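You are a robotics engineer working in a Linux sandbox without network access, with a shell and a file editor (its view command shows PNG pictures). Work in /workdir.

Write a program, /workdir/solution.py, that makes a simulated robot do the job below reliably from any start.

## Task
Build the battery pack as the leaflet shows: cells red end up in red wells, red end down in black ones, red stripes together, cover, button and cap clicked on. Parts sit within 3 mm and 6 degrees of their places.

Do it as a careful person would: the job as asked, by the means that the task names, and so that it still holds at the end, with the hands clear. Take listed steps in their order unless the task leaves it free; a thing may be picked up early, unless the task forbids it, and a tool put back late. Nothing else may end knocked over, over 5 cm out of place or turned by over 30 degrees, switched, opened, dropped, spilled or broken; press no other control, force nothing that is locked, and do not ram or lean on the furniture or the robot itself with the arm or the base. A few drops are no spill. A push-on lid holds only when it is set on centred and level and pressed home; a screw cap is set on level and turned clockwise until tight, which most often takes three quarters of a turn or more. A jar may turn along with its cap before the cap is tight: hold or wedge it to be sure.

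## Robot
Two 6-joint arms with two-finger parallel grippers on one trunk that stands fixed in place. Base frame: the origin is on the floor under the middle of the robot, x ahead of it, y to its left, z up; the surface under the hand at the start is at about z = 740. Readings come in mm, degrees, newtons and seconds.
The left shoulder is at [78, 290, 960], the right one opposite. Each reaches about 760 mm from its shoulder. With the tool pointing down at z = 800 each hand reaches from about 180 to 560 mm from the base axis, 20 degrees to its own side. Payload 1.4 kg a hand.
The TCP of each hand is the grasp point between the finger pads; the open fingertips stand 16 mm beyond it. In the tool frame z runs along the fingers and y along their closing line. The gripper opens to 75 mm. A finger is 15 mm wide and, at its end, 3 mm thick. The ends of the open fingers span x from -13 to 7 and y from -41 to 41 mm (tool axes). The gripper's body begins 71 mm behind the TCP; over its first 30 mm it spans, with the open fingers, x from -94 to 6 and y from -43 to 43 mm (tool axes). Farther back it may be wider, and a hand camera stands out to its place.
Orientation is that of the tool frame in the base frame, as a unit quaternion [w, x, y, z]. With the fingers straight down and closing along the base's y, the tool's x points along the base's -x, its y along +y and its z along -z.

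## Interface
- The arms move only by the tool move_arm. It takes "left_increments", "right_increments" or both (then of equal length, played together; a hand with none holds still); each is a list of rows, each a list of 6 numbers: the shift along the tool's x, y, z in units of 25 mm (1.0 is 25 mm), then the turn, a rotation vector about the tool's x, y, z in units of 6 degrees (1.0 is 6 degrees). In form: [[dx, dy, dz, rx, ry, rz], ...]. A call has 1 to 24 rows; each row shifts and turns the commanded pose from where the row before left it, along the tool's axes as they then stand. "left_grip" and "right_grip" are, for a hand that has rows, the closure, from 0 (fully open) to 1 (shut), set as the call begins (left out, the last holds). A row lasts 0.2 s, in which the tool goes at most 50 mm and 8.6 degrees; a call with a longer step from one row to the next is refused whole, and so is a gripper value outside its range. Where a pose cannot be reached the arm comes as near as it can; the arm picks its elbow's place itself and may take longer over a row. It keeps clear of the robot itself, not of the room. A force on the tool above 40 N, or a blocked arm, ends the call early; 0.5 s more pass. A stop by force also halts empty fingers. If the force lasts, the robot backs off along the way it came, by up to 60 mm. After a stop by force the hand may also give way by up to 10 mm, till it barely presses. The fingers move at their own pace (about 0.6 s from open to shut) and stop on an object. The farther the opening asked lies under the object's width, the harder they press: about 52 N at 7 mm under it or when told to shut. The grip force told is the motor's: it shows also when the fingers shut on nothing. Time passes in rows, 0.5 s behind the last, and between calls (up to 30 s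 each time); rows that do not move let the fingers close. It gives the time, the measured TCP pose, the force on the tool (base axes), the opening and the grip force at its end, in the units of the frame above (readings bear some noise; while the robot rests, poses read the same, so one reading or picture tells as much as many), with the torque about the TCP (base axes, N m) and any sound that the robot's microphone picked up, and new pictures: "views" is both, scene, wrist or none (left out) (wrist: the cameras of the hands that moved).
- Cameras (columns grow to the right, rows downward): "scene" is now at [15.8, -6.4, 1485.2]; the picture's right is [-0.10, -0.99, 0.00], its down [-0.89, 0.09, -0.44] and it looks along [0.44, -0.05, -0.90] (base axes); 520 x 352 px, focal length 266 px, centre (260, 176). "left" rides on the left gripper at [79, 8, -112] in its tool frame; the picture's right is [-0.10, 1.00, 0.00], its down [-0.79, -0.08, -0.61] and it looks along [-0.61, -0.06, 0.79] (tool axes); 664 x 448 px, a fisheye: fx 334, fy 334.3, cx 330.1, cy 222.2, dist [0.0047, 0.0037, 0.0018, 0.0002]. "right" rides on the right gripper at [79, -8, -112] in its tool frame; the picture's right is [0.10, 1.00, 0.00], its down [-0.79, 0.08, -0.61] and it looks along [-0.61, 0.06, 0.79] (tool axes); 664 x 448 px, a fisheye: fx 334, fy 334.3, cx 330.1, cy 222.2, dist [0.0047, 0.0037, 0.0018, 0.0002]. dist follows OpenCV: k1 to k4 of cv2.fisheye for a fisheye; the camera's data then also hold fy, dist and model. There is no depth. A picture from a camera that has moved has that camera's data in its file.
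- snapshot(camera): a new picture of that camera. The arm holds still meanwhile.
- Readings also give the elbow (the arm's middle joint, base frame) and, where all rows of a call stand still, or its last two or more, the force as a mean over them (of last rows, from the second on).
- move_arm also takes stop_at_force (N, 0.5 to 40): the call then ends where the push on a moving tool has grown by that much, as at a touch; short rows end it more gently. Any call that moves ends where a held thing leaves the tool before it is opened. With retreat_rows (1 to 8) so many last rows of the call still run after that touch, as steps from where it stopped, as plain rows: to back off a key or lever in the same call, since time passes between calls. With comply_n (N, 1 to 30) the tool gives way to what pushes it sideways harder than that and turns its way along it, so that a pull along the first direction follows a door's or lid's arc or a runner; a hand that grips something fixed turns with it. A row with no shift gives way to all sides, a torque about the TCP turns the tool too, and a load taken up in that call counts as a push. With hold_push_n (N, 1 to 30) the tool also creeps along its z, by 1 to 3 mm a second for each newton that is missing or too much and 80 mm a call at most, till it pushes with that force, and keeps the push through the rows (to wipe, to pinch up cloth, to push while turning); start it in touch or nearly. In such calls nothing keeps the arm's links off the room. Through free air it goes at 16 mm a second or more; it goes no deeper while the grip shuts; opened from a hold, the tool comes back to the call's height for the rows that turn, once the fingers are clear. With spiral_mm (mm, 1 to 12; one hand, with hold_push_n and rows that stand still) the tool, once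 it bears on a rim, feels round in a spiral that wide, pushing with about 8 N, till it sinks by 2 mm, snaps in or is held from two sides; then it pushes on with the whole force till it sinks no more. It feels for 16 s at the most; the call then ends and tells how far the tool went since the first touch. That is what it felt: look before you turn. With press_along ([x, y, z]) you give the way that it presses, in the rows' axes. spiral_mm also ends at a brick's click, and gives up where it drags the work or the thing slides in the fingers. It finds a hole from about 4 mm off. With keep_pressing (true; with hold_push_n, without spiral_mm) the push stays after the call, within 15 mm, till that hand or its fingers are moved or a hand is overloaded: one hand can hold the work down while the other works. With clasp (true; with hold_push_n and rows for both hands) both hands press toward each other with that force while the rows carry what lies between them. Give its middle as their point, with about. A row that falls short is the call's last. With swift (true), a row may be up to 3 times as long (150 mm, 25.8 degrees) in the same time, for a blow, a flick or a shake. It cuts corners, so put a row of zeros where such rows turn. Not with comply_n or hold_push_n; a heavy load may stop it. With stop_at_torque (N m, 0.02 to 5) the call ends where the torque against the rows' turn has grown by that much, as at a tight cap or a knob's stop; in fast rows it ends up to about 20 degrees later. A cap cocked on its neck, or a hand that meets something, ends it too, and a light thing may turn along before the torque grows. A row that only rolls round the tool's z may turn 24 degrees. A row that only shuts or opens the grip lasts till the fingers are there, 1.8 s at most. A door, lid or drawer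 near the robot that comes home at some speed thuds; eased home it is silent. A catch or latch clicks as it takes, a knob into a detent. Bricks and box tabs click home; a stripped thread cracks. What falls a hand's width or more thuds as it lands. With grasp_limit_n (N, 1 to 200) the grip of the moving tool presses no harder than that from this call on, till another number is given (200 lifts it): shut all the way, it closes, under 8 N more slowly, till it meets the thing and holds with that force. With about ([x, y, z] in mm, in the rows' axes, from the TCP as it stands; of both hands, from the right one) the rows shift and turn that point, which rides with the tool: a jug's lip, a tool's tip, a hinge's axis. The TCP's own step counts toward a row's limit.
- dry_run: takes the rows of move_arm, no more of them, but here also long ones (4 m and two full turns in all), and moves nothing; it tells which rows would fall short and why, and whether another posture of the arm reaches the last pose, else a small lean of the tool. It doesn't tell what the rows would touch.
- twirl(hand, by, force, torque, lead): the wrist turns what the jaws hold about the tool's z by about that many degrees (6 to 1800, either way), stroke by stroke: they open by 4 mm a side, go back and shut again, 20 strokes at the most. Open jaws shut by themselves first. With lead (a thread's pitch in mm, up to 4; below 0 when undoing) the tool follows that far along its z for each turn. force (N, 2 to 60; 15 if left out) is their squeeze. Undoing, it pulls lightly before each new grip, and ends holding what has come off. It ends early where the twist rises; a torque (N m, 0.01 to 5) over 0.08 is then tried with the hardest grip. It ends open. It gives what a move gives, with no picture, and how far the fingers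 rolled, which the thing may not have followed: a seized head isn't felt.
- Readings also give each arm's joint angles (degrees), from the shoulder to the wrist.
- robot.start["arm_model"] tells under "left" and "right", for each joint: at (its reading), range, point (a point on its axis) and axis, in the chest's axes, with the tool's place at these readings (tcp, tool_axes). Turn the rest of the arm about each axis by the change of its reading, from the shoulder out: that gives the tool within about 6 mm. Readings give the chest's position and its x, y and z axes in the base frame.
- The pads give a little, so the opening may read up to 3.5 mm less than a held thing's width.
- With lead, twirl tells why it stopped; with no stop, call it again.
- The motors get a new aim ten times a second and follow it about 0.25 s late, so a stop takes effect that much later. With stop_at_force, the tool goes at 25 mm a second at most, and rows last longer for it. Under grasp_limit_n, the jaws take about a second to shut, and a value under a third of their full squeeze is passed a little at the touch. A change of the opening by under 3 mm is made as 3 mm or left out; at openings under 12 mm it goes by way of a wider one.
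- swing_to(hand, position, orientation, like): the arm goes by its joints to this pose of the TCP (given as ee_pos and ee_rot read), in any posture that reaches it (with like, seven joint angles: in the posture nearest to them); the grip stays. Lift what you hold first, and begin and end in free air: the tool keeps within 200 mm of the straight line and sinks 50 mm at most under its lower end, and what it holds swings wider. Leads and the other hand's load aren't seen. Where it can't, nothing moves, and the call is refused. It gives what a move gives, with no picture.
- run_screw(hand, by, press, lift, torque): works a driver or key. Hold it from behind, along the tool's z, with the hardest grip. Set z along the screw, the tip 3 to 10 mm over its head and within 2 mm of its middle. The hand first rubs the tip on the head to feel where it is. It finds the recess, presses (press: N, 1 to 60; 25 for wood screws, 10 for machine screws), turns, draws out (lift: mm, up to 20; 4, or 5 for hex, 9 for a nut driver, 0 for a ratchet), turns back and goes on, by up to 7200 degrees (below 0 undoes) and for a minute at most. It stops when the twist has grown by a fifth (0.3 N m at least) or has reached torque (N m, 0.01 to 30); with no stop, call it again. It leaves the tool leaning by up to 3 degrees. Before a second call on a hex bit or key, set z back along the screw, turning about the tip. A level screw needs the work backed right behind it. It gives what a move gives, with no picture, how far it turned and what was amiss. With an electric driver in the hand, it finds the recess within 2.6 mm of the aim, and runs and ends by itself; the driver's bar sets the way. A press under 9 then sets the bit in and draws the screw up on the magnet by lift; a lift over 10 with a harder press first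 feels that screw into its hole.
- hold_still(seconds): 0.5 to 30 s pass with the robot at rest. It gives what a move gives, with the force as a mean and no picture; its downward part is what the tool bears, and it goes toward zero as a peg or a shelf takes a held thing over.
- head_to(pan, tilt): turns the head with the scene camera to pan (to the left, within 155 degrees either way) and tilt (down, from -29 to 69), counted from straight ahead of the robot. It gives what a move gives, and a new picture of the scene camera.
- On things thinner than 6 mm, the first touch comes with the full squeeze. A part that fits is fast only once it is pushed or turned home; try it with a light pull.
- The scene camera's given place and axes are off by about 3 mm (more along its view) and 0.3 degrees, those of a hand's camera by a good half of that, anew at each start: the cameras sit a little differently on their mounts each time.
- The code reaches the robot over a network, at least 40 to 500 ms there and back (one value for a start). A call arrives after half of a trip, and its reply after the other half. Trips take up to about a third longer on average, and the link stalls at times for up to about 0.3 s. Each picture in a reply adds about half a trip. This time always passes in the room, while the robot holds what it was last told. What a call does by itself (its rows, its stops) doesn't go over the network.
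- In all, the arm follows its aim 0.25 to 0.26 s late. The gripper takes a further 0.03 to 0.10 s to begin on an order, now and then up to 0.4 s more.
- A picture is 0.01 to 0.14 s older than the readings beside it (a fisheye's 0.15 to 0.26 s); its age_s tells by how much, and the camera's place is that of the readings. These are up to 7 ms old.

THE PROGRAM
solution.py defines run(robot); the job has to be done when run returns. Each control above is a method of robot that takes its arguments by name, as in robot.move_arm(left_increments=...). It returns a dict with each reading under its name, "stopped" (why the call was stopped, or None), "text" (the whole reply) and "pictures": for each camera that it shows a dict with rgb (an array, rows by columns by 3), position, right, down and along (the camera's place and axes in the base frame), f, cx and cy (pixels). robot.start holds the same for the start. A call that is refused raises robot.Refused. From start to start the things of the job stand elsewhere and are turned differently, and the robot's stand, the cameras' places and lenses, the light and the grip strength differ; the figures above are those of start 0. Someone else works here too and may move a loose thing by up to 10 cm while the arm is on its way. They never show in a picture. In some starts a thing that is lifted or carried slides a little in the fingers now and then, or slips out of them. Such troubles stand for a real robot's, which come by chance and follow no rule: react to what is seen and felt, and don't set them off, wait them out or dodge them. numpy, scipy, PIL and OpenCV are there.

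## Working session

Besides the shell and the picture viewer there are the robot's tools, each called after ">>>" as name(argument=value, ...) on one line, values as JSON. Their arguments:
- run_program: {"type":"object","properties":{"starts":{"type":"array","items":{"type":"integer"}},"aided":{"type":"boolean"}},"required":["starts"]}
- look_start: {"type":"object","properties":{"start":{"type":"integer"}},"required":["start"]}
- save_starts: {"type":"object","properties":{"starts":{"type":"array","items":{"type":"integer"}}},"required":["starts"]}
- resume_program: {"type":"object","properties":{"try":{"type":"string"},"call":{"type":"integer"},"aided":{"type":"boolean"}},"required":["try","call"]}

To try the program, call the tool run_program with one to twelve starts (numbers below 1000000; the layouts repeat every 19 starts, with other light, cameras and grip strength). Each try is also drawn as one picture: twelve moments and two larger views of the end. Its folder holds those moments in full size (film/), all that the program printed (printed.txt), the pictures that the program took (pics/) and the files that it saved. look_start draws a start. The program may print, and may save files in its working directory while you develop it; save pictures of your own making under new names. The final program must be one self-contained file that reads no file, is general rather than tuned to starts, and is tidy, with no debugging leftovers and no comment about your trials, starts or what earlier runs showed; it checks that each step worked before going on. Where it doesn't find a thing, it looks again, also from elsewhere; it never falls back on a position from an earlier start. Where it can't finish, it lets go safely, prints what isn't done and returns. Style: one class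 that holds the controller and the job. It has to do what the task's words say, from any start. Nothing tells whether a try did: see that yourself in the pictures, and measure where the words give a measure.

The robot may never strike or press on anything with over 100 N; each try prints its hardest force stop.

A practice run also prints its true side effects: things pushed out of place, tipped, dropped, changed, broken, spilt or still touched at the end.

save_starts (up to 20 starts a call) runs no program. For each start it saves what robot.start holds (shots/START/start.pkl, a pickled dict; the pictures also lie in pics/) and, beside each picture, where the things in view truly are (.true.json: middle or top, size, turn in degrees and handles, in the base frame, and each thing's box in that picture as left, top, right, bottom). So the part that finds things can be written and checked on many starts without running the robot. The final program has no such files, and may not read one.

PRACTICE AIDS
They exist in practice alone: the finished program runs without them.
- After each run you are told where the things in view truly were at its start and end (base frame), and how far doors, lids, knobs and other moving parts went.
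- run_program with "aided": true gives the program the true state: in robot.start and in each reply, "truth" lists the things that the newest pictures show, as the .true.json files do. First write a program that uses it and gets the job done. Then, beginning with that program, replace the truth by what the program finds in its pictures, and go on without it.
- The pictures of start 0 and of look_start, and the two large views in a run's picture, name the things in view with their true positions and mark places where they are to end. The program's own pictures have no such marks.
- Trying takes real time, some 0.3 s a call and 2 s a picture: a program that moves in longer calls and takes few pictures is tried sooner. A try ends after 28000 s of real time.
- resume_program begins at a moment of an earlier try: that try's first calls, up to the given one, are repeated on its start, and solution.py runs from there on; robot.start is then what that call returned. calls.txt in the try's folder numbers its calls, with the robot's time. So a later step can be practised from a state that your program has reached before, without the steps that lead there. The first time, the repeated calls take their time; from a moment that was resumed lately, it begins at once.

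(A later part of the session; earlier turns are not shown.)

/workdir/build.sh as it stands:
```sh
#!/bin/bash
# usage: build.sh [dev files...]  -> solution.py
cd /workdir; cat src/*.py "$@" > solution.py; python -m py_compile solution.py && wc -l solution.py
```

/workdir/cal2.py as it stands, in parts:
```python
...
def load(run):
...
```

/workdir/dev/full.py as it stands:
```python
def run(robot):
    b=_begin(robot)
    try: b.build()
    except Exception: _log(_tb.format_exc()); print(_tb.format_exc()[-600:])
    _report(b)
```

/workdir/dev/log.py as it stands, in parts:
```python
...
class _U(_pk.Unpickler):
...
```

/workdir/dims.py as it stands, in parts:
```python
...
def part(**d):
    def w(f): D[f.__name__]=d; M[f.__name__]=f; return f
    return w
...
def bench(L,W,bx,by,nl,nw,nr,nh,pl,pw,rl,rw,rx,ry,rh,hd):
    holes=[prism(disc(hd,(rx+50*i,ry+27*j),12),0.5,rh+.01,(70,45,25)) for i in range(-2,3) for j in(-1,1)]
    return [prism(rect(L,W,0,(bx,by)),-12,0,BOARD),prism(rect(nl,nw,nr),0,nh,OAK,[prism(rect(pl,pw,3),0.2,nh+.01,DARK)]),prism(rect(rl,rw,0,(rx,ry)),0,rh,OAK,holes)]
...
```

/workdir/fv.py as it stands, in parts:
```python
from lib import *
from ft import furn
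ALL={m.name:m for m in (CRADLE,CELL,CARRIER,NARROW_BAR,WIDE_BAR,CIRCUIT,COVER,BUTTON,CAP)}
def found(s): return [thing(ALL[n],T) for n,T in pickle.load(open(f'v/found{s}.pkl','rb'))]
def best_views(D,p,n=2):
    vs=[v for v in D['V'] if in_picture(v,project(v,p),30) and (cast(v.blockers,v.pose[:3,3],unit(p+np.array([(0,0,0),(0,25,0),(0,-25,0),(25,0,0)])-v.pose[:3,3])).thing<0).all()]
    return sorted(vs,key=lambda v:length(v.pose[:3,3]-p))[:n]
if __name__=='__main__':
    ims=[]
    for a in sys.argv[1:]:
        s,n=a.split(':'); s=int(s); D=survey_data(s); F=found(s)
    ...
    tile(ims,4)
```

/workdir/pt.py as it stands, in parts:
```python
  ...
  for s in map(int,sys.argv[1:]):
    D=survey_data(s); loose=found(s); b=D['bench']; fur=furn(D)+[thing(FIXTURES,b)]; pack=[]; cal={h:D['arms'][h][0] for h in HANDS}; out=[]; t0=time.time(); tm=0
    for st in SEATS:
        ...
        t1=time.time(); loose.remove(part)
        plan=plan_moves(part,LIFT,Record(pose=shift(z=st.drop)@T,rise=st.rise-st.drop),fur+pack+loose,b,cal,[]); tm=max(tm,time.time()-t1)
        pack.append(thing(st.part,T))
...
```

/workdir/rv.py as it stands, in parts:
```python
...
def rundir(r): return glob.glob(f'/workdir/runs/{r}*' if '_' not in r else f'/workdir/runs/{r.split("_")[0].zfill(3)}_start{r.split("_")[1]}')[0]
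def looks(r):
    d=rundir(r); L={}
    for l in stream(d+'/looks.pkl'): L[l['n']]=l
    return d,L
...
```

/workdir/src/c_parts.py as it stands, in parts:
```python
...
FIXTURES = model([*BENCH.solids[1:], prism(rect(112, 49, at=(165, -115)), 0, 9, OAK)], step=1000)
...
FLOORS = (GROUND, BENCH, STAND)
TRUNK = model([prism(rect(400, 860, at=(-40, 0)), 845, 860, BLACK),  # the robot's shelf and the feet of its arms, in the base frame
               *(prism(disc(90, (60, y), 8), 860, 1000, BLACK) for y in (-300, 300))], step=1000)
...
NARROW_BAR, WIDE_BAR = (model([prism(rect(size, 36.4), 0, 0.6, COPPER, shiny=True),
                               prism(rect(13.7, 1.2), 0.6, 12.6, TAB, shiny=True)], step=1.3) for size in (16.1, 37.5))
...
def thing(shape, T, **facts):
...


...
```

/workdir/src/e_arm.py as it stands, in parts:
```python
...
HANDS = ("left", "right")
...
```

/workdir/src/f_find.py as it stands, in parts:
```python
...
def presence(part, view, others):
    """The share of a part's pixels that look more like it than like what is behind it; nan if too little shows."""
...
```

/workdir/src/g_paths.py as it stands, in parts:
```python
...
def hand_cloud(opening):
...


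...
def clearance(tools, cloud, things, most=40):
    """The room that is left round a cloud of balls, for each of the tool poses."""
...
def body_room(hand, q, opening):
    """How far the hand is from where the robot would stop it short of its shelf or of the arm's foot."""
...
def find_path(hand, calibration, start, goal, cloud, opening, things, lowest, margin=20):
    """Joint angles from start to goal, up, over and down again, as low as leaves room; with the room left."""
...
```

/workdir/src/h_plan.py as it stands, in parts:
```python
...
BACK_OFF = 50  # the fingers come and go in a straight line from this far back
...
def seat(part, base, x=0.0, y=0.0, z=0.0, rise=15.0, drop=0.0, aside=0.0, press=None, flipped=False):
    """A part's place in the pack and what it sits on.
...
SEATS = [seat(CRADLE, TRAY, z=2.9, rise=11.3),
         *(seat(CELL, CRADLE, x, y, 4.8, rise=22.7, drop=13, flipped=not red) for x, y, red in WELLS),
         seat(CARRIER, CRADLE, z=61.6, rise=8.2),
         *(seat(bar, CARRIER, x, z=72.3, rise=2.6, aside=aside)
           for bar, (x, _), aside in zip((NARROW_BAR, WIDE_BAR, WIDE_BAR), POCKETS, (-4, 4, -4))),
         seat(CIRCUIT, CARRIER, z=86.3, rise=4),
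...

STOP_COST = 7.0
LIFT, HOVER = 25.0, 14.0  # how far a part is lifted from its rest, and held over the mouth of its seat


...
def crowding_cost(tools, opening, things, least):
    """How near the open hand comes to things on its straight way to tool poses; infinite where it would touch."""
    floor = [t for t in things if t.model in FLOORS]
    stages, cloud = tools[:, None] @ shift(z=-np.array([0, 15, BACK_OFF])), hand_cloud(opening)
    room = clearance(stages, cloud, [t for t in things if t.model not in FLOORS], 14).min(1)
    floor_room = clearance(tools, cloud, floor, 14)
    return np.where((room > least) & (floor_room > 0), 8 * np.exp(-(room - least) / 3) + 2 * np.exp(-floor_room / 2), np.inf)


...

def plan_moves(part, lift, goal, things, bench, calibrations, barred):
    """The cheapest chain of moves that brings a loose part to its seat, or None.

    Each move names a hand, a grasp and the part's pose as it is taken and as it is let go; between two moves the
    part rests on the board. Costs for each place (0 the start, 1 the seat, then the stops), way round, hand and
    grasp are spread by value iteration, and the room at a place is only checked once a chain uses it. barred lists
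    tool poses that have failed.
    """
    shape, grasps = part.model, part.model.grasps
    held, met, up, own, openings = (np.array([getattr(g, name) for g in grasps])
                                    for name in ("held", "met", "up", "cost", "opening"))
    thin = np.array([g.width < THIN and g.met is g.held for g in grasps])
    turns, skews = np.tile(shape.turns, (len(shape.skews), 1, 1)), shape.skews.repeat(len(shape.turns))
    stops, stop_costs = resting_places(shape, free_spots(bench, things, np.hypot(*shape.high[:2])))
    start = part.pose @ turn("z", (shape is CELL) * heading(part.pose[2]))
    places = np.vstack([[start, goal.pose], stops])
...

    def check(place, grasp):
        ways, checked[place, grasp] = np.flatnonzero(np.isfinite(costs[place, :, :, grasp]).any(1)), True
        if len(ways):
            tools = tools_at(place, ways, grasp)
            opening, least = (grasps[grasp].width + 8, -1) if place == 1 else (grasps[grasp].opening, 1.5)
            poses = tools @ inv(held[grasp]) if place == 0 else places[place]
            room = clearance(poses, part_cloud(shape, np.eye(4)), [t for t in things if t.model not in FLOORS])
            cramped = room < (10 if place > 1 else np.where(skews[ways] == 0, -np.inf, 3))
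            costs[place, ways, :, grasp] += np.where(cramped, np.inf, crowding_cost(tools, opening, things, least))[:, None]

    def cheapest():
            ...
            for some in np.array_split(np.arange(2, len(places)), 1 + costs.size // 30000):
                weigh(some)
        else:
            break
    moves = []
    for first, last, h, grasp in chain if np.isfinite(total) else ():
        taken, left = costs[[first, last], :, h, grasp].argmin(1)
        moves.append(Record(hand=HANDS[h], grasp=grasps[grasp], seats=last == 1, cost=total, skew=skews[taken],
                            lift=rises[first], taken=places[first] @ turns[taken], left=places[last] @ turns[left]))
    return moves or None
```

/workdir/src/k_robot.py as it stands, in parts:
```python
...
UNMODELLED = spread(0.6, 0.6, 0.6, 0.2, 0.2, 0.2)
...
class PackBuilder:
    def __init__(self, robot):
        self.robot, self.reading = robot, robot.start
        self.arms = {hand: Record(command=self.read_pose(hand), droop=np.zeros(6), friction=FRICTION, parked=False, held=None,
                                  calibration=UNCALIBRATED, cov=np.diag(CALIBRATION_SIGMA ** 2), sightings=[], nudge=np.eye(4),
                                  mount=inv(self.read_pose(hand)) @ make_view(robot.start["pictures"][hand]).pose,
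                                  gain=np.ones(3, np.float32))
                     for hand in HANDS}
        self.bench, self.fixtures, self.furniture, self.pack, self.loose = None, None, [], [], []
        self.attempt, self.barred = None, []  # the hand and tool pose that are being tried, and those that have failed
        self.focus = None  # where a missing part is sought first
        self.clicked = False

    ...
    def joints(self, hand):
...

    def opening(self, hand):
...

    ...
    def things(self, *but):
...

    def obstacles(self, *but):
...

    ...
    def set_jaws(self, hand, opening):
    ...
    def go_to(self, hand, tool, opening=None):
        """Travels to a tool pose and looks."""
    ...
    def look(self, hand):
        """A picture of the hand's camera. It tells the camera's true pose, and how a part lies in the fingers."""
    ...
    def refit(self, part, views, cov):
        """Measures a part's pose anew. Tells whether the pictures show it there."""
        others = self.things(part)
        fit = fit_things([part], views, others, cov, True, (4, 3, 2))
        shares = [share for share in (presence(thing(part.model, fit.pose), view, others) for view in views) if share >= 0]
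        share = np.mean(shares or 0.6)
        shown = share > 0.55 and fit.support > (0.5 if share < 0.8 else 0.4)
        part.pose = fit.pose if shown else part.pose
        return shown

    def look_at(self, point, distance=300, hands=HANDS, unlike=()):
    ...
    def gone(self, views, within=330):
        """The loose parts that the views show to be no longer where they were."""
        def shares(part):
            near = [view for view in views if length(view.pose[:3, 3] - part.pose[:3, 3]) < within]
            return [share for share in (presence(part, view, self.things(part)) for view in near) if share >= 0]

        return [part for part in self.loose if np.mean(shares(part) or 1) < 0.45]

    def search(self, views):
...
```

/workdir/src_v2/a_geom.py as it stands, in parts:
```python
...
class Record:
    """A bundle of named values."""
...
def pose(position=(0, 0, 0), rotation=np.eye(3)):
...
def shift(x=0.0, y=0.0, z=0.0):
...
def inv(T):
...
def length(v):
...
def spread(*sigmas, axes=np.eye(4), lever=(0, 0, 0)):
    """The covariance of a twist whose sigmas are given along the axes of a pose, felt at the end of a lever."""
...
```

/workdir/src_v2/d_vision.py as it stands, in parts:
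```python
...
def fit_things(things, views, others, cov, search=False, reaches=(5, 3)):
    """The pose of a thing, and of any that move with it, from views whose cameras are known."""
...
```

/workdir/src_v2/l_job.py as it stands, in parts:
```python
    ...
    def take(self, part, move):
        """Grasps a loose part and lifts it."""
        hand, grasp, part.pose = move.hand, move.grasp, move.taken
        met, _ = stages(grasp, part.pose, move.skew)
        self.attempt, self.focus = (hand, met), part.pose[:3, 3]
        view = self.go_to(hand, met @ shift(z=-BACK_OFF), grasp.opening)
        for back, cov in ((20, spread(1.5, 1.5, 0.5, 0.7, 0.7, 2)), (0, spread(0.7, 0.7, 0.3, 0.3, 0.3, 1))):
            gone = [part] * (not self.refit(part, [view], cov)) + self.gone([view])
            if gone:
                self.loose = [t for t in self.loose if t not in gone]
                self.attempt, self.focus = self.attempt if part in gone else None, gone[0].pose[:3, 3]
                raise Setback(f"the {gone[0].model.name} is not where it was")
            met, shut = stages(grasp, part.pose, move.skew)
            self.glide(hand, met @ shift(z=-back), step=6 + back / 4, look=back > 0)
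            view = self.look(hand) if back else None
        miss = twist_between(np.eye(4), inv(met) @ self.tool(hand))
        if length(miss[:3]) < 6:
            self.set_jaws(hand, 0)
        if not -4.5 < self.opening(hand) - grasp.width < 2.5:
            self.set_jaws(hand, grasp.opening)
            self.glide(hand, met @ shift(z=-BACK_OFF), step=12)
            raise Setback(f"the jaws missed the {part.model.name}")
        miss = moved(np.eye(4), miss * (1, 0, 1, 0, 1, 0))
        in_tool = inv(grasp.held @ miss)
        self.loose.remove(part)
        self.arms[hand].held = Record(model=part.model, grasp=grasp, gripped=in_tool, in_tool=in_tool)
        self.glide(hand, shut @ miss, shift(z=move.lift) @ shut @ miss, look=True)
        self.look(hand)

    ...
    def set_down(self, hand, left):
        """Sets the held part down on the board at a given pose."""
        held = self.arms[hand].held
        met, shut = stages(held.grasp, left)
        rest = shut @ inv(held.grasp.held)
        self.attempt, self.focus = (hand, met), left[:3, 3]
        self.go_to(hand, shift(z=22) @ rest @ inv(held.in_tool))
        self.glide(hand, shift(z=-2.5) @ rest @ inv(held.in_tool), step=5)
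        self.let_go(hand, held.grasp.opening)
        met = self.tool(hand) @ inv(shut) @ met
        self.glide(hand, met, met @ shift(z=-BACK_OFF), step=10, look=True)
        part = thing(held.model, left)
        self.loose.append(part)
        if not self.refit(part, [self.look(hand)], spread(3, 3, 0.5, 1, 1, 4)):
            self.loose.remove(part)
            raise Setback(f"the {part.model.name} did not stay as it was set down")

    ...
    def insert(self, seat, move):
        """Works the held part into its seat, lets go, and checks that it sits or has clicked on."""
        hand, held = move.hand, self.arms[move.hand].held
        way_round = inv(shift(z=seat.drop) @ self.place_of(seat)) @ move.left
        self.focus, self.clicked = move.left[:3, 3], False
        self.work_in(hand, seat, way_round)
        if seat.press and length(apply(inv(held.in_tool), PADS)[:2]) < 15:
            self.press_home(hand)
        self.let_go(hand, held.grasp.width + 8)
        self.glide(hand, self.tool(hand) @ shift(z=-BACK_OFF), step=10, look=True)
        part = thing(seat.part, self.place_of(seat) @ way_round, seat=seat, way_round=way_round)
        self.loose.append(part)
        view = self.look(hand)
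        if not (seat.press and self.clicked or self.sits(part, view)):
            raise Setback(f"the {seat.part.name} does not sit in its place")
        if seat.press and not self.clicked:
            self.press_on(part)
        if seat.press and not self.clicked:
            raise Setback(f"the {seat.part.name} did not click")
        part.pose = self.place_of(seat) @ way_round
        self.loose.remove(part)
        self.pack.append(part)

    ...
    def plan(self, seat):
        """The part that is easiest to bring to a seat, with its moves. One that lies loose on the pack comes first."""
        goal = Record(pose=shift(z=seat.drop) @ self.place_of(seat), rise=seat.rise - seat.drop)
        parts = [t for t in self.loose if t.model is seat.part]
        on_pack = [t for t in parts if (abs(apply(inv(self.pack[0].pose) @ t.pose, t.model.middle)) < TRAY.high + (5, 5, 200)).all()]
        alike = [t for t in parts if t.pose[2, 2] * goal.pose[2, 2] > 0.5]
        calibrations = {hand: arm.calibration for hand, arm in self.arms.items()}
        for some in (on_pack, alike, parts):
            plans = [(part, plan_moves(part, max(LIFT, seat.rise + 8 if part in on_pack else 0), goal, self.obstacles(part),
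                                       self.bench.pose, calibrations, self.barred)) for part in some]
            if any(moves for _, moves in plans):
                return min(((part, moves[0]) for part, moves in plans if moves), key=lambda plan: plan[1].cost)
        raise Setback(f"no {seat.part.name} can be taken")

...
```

```bash
cd /workdir; python3 - <<'E'
def sub(f,a,b,n=1):
    s=open(f).read(); assert s.count(a)>=1,(f,a); assert n!=1 or s.count(a)==1,(f,a,s.count(a)); open(f,'w').write(s.replace(a,b))
P='src/h_plan.py'
sub(P,'def plan_moves(part, lift, goal, things, bench, calibrations, barred):','def plan_moves(part, goal, things, bench, calibrations, barred, lift=LIFT, cramped=False):')
sub(P,'''    tool poses that have failed.
''','''    tool poses that have failed. A cramped part is taken with as little room as the fingers have at a seat.
''')
sub(P,'''            opening, least = (grasps[grasp].width + 8, -1) if place == 1 else (grasps[grasp].opening, 1.5)
''','''            opening, least = leeway(place, grasps[grasp])
''')
sub(P,'''            cramped = room < (10 if place > 1 else np.where(skews[ways] == 0, -np.inf, 3))
            costs[place, ways, :, grasp] += np.where(cramped, np.inf, crowding_cost(tools, opening, things, least))[:, None]
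''','''            touches = room < (10 if place > 1 else np.where(skews[ways] == 0, -np.inf, 3))
            costs[place, ways, :, grasp] += np.where(touches, np.inf, crowding_cost(tools, opening, things, least))[:, None]
''')
sub(P,'''    def check(place, grasp):
''','''    def leeway(place, grasp):
        snug = place == 1 or place == 0 and cramped and grasp.met is grasp.held
        return (grasp.width + SNUG, -1.5) if snug else (grasp.opening, 1.5)

    def check(place, grasp):
''')
sub(P,'''                            lift=rises[first], taken=places[first] @ turns[taken], left=places[last] @ turns[left]))''',
'''                            opening=leeway(first, grasps[grasp])[0], lift=rises[first],
                            taken=places[first] @ turns[taken], left=places[last] @ turns[left]))''')
sub(P,'''STOP_COST = 7.0
''','''STOP_COST = 7.0
SNUG = 8.0  # how far the jaws open beyond a part where room is scarce
''')
J='src/l_job.py'
sub(J,'''view = self.go_to(hand, met @ shift(z=-BACK_OFF), grasp.opening)''','''view = self.go_to(hand, met @ shift(z=-BACK_OFF), move.opening)''')
sub(J,'''gone = [part] * (not self.refit(part, [view], cov)) + self.gone([view])''','''gone = [part] * (self.refit(part, [view], cov) is False) + self.gone([view])''')
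sub(J,'''        if not -4.5 < self.opening(hand) - grasp.width < 2.5:
            self.set_jaws(hand, grasp.opening)
''','''        self.loose.remove(part)
        if not -4.5 < self.opening(hand) - grasp.width < 2.5:
            self.set_jaws(hand, move.opening)
''')
sub(J,'''        in_tool = inv(grasp.held @ miss)
        self.loose.remove(part)
''','''        in_tool = inv(grasp.held @ miss)
''')
sub(J,'''if not self.refit(part, [self.look(hand)], spread(3, 3, 0.5, 1, 1, 4)):''','''if self.refit(part, [self.look(hand)], spread(3, 3, 0.5, 1, 1, 4)) is False:''')
sub(J,'held.grasp.width + 8)','held.grasp.width + SNUG)')
sub(J,'''        for some in (on_pack, alike, parts):
            plans = [(part, plan_moves(part, max(LIFT, seat.rise + 8 if part in on_pack else 0), goal, self.obstacles(part),
                                       self.bench.pose, calibrations, self.barred)) for part in some]
''','''        for some, cramped in ((on_pack, True), (alike, False), (parts, False), (parts, True)):
            plans = [(part, plan_moves(part, goal, self.obstacles(part), self.bench.pose, calibrations, self.barred,
                                       max(LIFT, (seat.rise + 8) * (part in on_pack)), cramped)) for part in some]
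''')
K='src/k_robot.py'
sub(K,'''        """Measures a part's pose anew. Tells whether the pictures show it there."""''','''        """Measures a part's pose anew. Tells whether the pictures show it there; None if it is hidden."""''')
sub(K,'''        shown = share > 0.55 and fit.support > (0.5 if share < 0.8 else 0.4)
        part.pose = fit.pose if shown else part.pose
        return shown
''','''        if fit.count < 25 and not shares:
            return None
        shown = bool(fit.support > (0.4 if share > 0.8 else 0.5 if share > 0.55 else 0.72))
        part.pose = fit.pose if shown else part.pose
        return shown
''')
sub(K,'''        def shares(part):
            near = [view for view in views if length(view.pose[:3, 3] - part.pose[:3, 3]) < within]
            return [share for share in (presence(part, view, self.things(part)) for view in near) if share >= 0]

        return [part for part in self.loose if np.mean(shares(part) or 1) < 0.45]
''','''        def is_gone(part):
            near, others = [view for view in views if length(view.pose[:3, 3] - part.pose[:3, 3]) < within], self.things(part)
            shares = [share for share in (presence(part, view, others) for view in near) if share >= 0]
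            return np.mean(shares or 1) < 0.45 and fit_things([part], near, others, UNMODELLED).support < 0.55

        return [part for part in self.loose if is_gone(part)]
''')
sub('pt.py','plan_moves(part,LIFT,Record(pose=shift(z=st.drop)@T,rise=st.rise-st.drop),fur+pack+loose,b,cal,[])','plan_moves(part,Record(pose=shift(z=st.drop)@T,rise=st.rise-st.drop),fur+pack+loose,b,cal,[])')
sub('pt.py','[thing(FIXTURES,b)]','[thing(FIXTURES,b),thing(TRUNK,np.eye(4))]')
E
./par.sh pt.py $(seq 0 18)
```

```text
0 3s max 0.5 cra:l15 r0 r15 l15 r15 l15 r30 l15 l15 l15 l15 con:r0w5 nar:r0 wid:r15(7) wid:r0 cir:r0 cov:r0 but:r0 cap:r0
1 4s max 1.4 cra:NONE l15 l15 l0 l0 l0 l15 l15 l15 l15 l15 con:r0w5 nar:r15 wid:r15 wid:r15 cir:l15 cov:r25>65w34+r15(14) but:r15 cap:r15
2 6s max 1.1 cra:l15 l30 l30 l30 l15 l15 l15 l15 l15 l15 l15 con:l30w5+l15(18) nar:r15+l15(17) wid:r30s-16+l15(19) wid:r45(16) cir:l15 cov:r73>50w2+l60>30(22) but:r45 cap:r15+l15(10)
3 4s max 1.8 cra:l15 r15 l15 l15 l15 l15 l15 l15 l15 l15 l15 con:r0w5(7) nar:r15(8) wid:r15 wid:r15 cir:r15 cov:r70>15w14+r15(12) but:r45(12) cap:r15
4 3s max 0.5 cra:r0 r15 r15 l15 l15 l15 l15 l15 l15 l15 l15 con:r0 nar:r0s-16(9) wid:r15s32(11) wid:r0 cir:r0 cov:r0 but:r30(8) cap:r0
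5 4s max 1.2 cra:l15 l15 l15 l15 l15 l15 l15 l15 l15 l15 l15 con:r0w5(11) nar:r45(13) wid:l30(8) wid:r30(8) cir:l15 cov:r25>65w34+l0(14) but:r35 cap:r30
6 4s max 1.5 cra:l0 l15 l15 l15 l0 l0 l15 l15 l15 l15 l15 con:r30w5 nar:r15s-16+l15(19) wid:r45s-16(15) wid:r43>30(9) cir:l15 cov:r45w34+l15(11) but:l30 cap:l30
7 2s max 0.2 cra:l15 r15 l15 l15 l15 l15 l15 l15 l15 l15 l37>55 con:r0w5(9) nar:r30s32(12) wid:r15 wid:r30(11) cir:l15 cov:r15 but:r15 cap:r15
8 4s max 1.7 cra:l0 l15 l0 l0 l0 l0 l15 l15 l15 l15 l15 con:r11>0w5 nar:r15 wid:r15 wid:r0s32(11) cir:l0 cov:l60>30w14+r15(14) but:r15 cap:r15
9 3s max 1.2 cra:l20w50+r30(23) r30 r30 l45 l30 l30 r30 l30 l30 l30 l30 con:r30 nar:r30s-32(13) wid:r30(9) wid:r30(9) cir:r30 cov:r64>30w14+l55(17) but:r30 cap:r30
10 4s max 1.5 cra:l0 l0 l0 l0 l0 l0 l0 l15 l15 l15 l15 con:r15(12) nar:r30s-16(10) wid:r16>45(10) wid:r15 cir:l0 cov:r15 but:l15 cap:r35(10)
11 3s max 1.5 cra:l20w50 r30 r30 l30 r30 r30 l30 l30 l30 l30 l15+l35>55(23) con:r15 nar:r15(7) wid:r30(8) wid:r22>15 cir:r15 cov:r30>55w34+r15(15) but:r15 cap:r15
12 3s max 0.5 cra:l6w50(15) l0 l0 l0 l0 l0 l0 l15 l15 l15 l15 con:l0w5(7) nar:r30(7) wid:l15s16(10) wid:r15 cir:l0 cov:r30 but:r15 cap:r28>35(9)
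13 5s max 2.7 cra:l0 l15 l15 l15 l0 l0 l15 l15 l15 l15 l15 con:r15 nar:l15(7) wid:r15 wid:r30(7) cir:l15 cov:r60w2+r25>65w34+r30(27) but:r15 cap:r30
14 4s max 1.3 cra:l20w50 l30 l30 l15 l15 l15 l15 l15 l15 l15 l15 con:l30w5 nar:l30(8) wid:l30(8) wid:r30+l15(17) cir:l15 cov:r68>50w2+l60>30(22) but:r15+l30(13) cap:l30
15 4s max 1.5 cra:l0 l15 l15 l0 l0 l0 l15 l15 l15 l15 l15 con:l30w5(8) nar:r45(12) wid:r30s32(12) wid:r30(9) cir:l0 cov:l76>15w14+l15(12) but:r30 cap:r30
16 5s max 1.6 cra:l0 l0 l0 l0 l0 l0 l0 l15 l15 l15 l15 con:l15 nar:l0 wid:r45(12) wid:r45>30s16(12) cir:l0 cov:r55>15w14+l0(12) but:l15 cap:l30
17 4s max 1.8 cra:l15 r15 r15 l30 r15 l15 r30 l30 l15 l15 l15 con:r15 nar:r15 wid:r15 wid:r0 cir:r15 cov:r69>15w14+r15(12) but:r15 cap:r15
18 6s max 1.8 cra:l15 l15 l0 l0 l0 l0 l15 l15 l15 l15 l0+l35>55(23) con:l15 nar:l15 wid:l30(7) wid:r30(8) cir:l0 cov:l61>15w14+l0(13) but:r30 cap:r19>0+l15(10)
```

```bash
cd /workdir; python3 - <<'E'
def sub(f,a,b,n=1):
    s=open(f).read(); assert s.count(a)>=1,(f,a); assert n!=1 or s.count(a)==1,(f,a,s.count(a)); open(f,'w').write(s.replace(a,b))
P='src/h_plan.py'
sub(P,'''    room = clearance(stages, cloud, [t for t in things if t.model not in FLOORS], 14).min(1)''','''    room = clearance(stages, cloud, [t for t in things if t.model not in (*FLOORS, TRUNK)], 14).min(1)''')
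E
python3 pt.py 1; cat > t.py <<'E'
from rv import *
S=_U(open(rundir('16_1')+'/state0.pkl','rb')).load()
a=S['arms']['left']; things=S['furniture']+S['pack']+S['loose']+[S['fixtures'],thing(TRUNK,np.eye(4))]
for q0,q1 in (([-54.7,-33.8,142.,71.,69.2,-81.7],[-1,-32.2,141.9,68.6,107.9,70.6]),([-34.3,-32.7,141.8,70.2,83.9,-23.5],[23.8,-28.8,144.9,74.,118.2,97.7]),([-25,-22,122,78,90,-25],[-36.7,-11.3,150.,37.1,82.4,-38.8])):
    p=find_path('left',a.calibration,np.array(q0,float),np.array(q1),hand_cloud(0),0,things,847)
    print(p.lack,body_room('left',p.joints,0)[::4].round(),p.joints[len(p.joints)//2])
# the re-take of start 11
S=_U(open(rundir('16_11')+'/state12.pkl','rb')).load(); d,L=looks('16_11'); th=L[212]['things']; part=[t for t in th if t.model is NARROW_BAR][0]; rest=[t for t in th if t is not part]+[S['fixtures']]
st=SEATS[12]; goal=Record(pose=S['pack'][0].pose@st.place,rise=st.rise)
for c in (False,True):
    m=plan_moves(part,goal,rest,S['bench'].pose,{h:S['arms'][h].calibration for h in HANDS},[],25,c); print(m and [(x.hand,x.cost,x.opening,x.skew,NARROW_BAR.grasps.index(x.grasp)) for x in m])
E
python3 t.py
```

```text
1 4s max 1.5 cra:l6w50(14) l15 l15 l0 l0 l0 l15 l15 l15 l15 l15 con:r0w5 nar:r15 wid:r15 wid:r15 cir:l15 cov:r25>65w34+r15(14) but:r15 cap:r15Traceback (most recent call last):
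  File "/workdir/t.py", line 2, in <module>
    S=_U(open(rundir('16_1')+'/state0.pkl','rb')).load()
      ^^
NameError: name '_U' is not defined
```

```bash
cd /workdir; python3 - <<'E'
s=open('rv.py').read()
s=s.replace("def looks(r):","def state(r,k): return _U(open(rundir(r)+'/state%d.pkl'%k,'rb')).load()\ndef looks(r):")
open('rv.py','w').write(s)
s=open('t.py').read()
s=s.replace("_U(open(rundir('16_1')+'/state0.pkl','rb')).load()","state('16_1',0)").replace("_U(open(rundir('16_11')+'/state12.pkl','rb')).load()","state('16_11',12)")
open('t.py','w').write(s)
E
python3 t.py
```

```text
-1.5 [30. 56. 70. 78. 66. 52. 39. 29. 25. 25. 29. 39. 51. 62. 71. 55.] [-27.4  -9.  118.   69.8  88.9  -4.3]
-1.3988913137612897 [-33. -26.  -3.  21.  42.  63.  84. 104. 121. 121. 107.  83.  53.  21.] [ -5.1   1.2 111.4  72.1 101.1  37.4]
-1.5 [-1. 26. 45. 54. 44. 19.] [-31.7  -9.2 129.   57.   85.6 -32.9]
None
[('right', np.float64(9.858959073582291), 9.2, np.int64(0), 4)]
```

```bash
cd /workdir
./build.sh dev/log.py dev/full.py
```

```text
1974 solution.py
```

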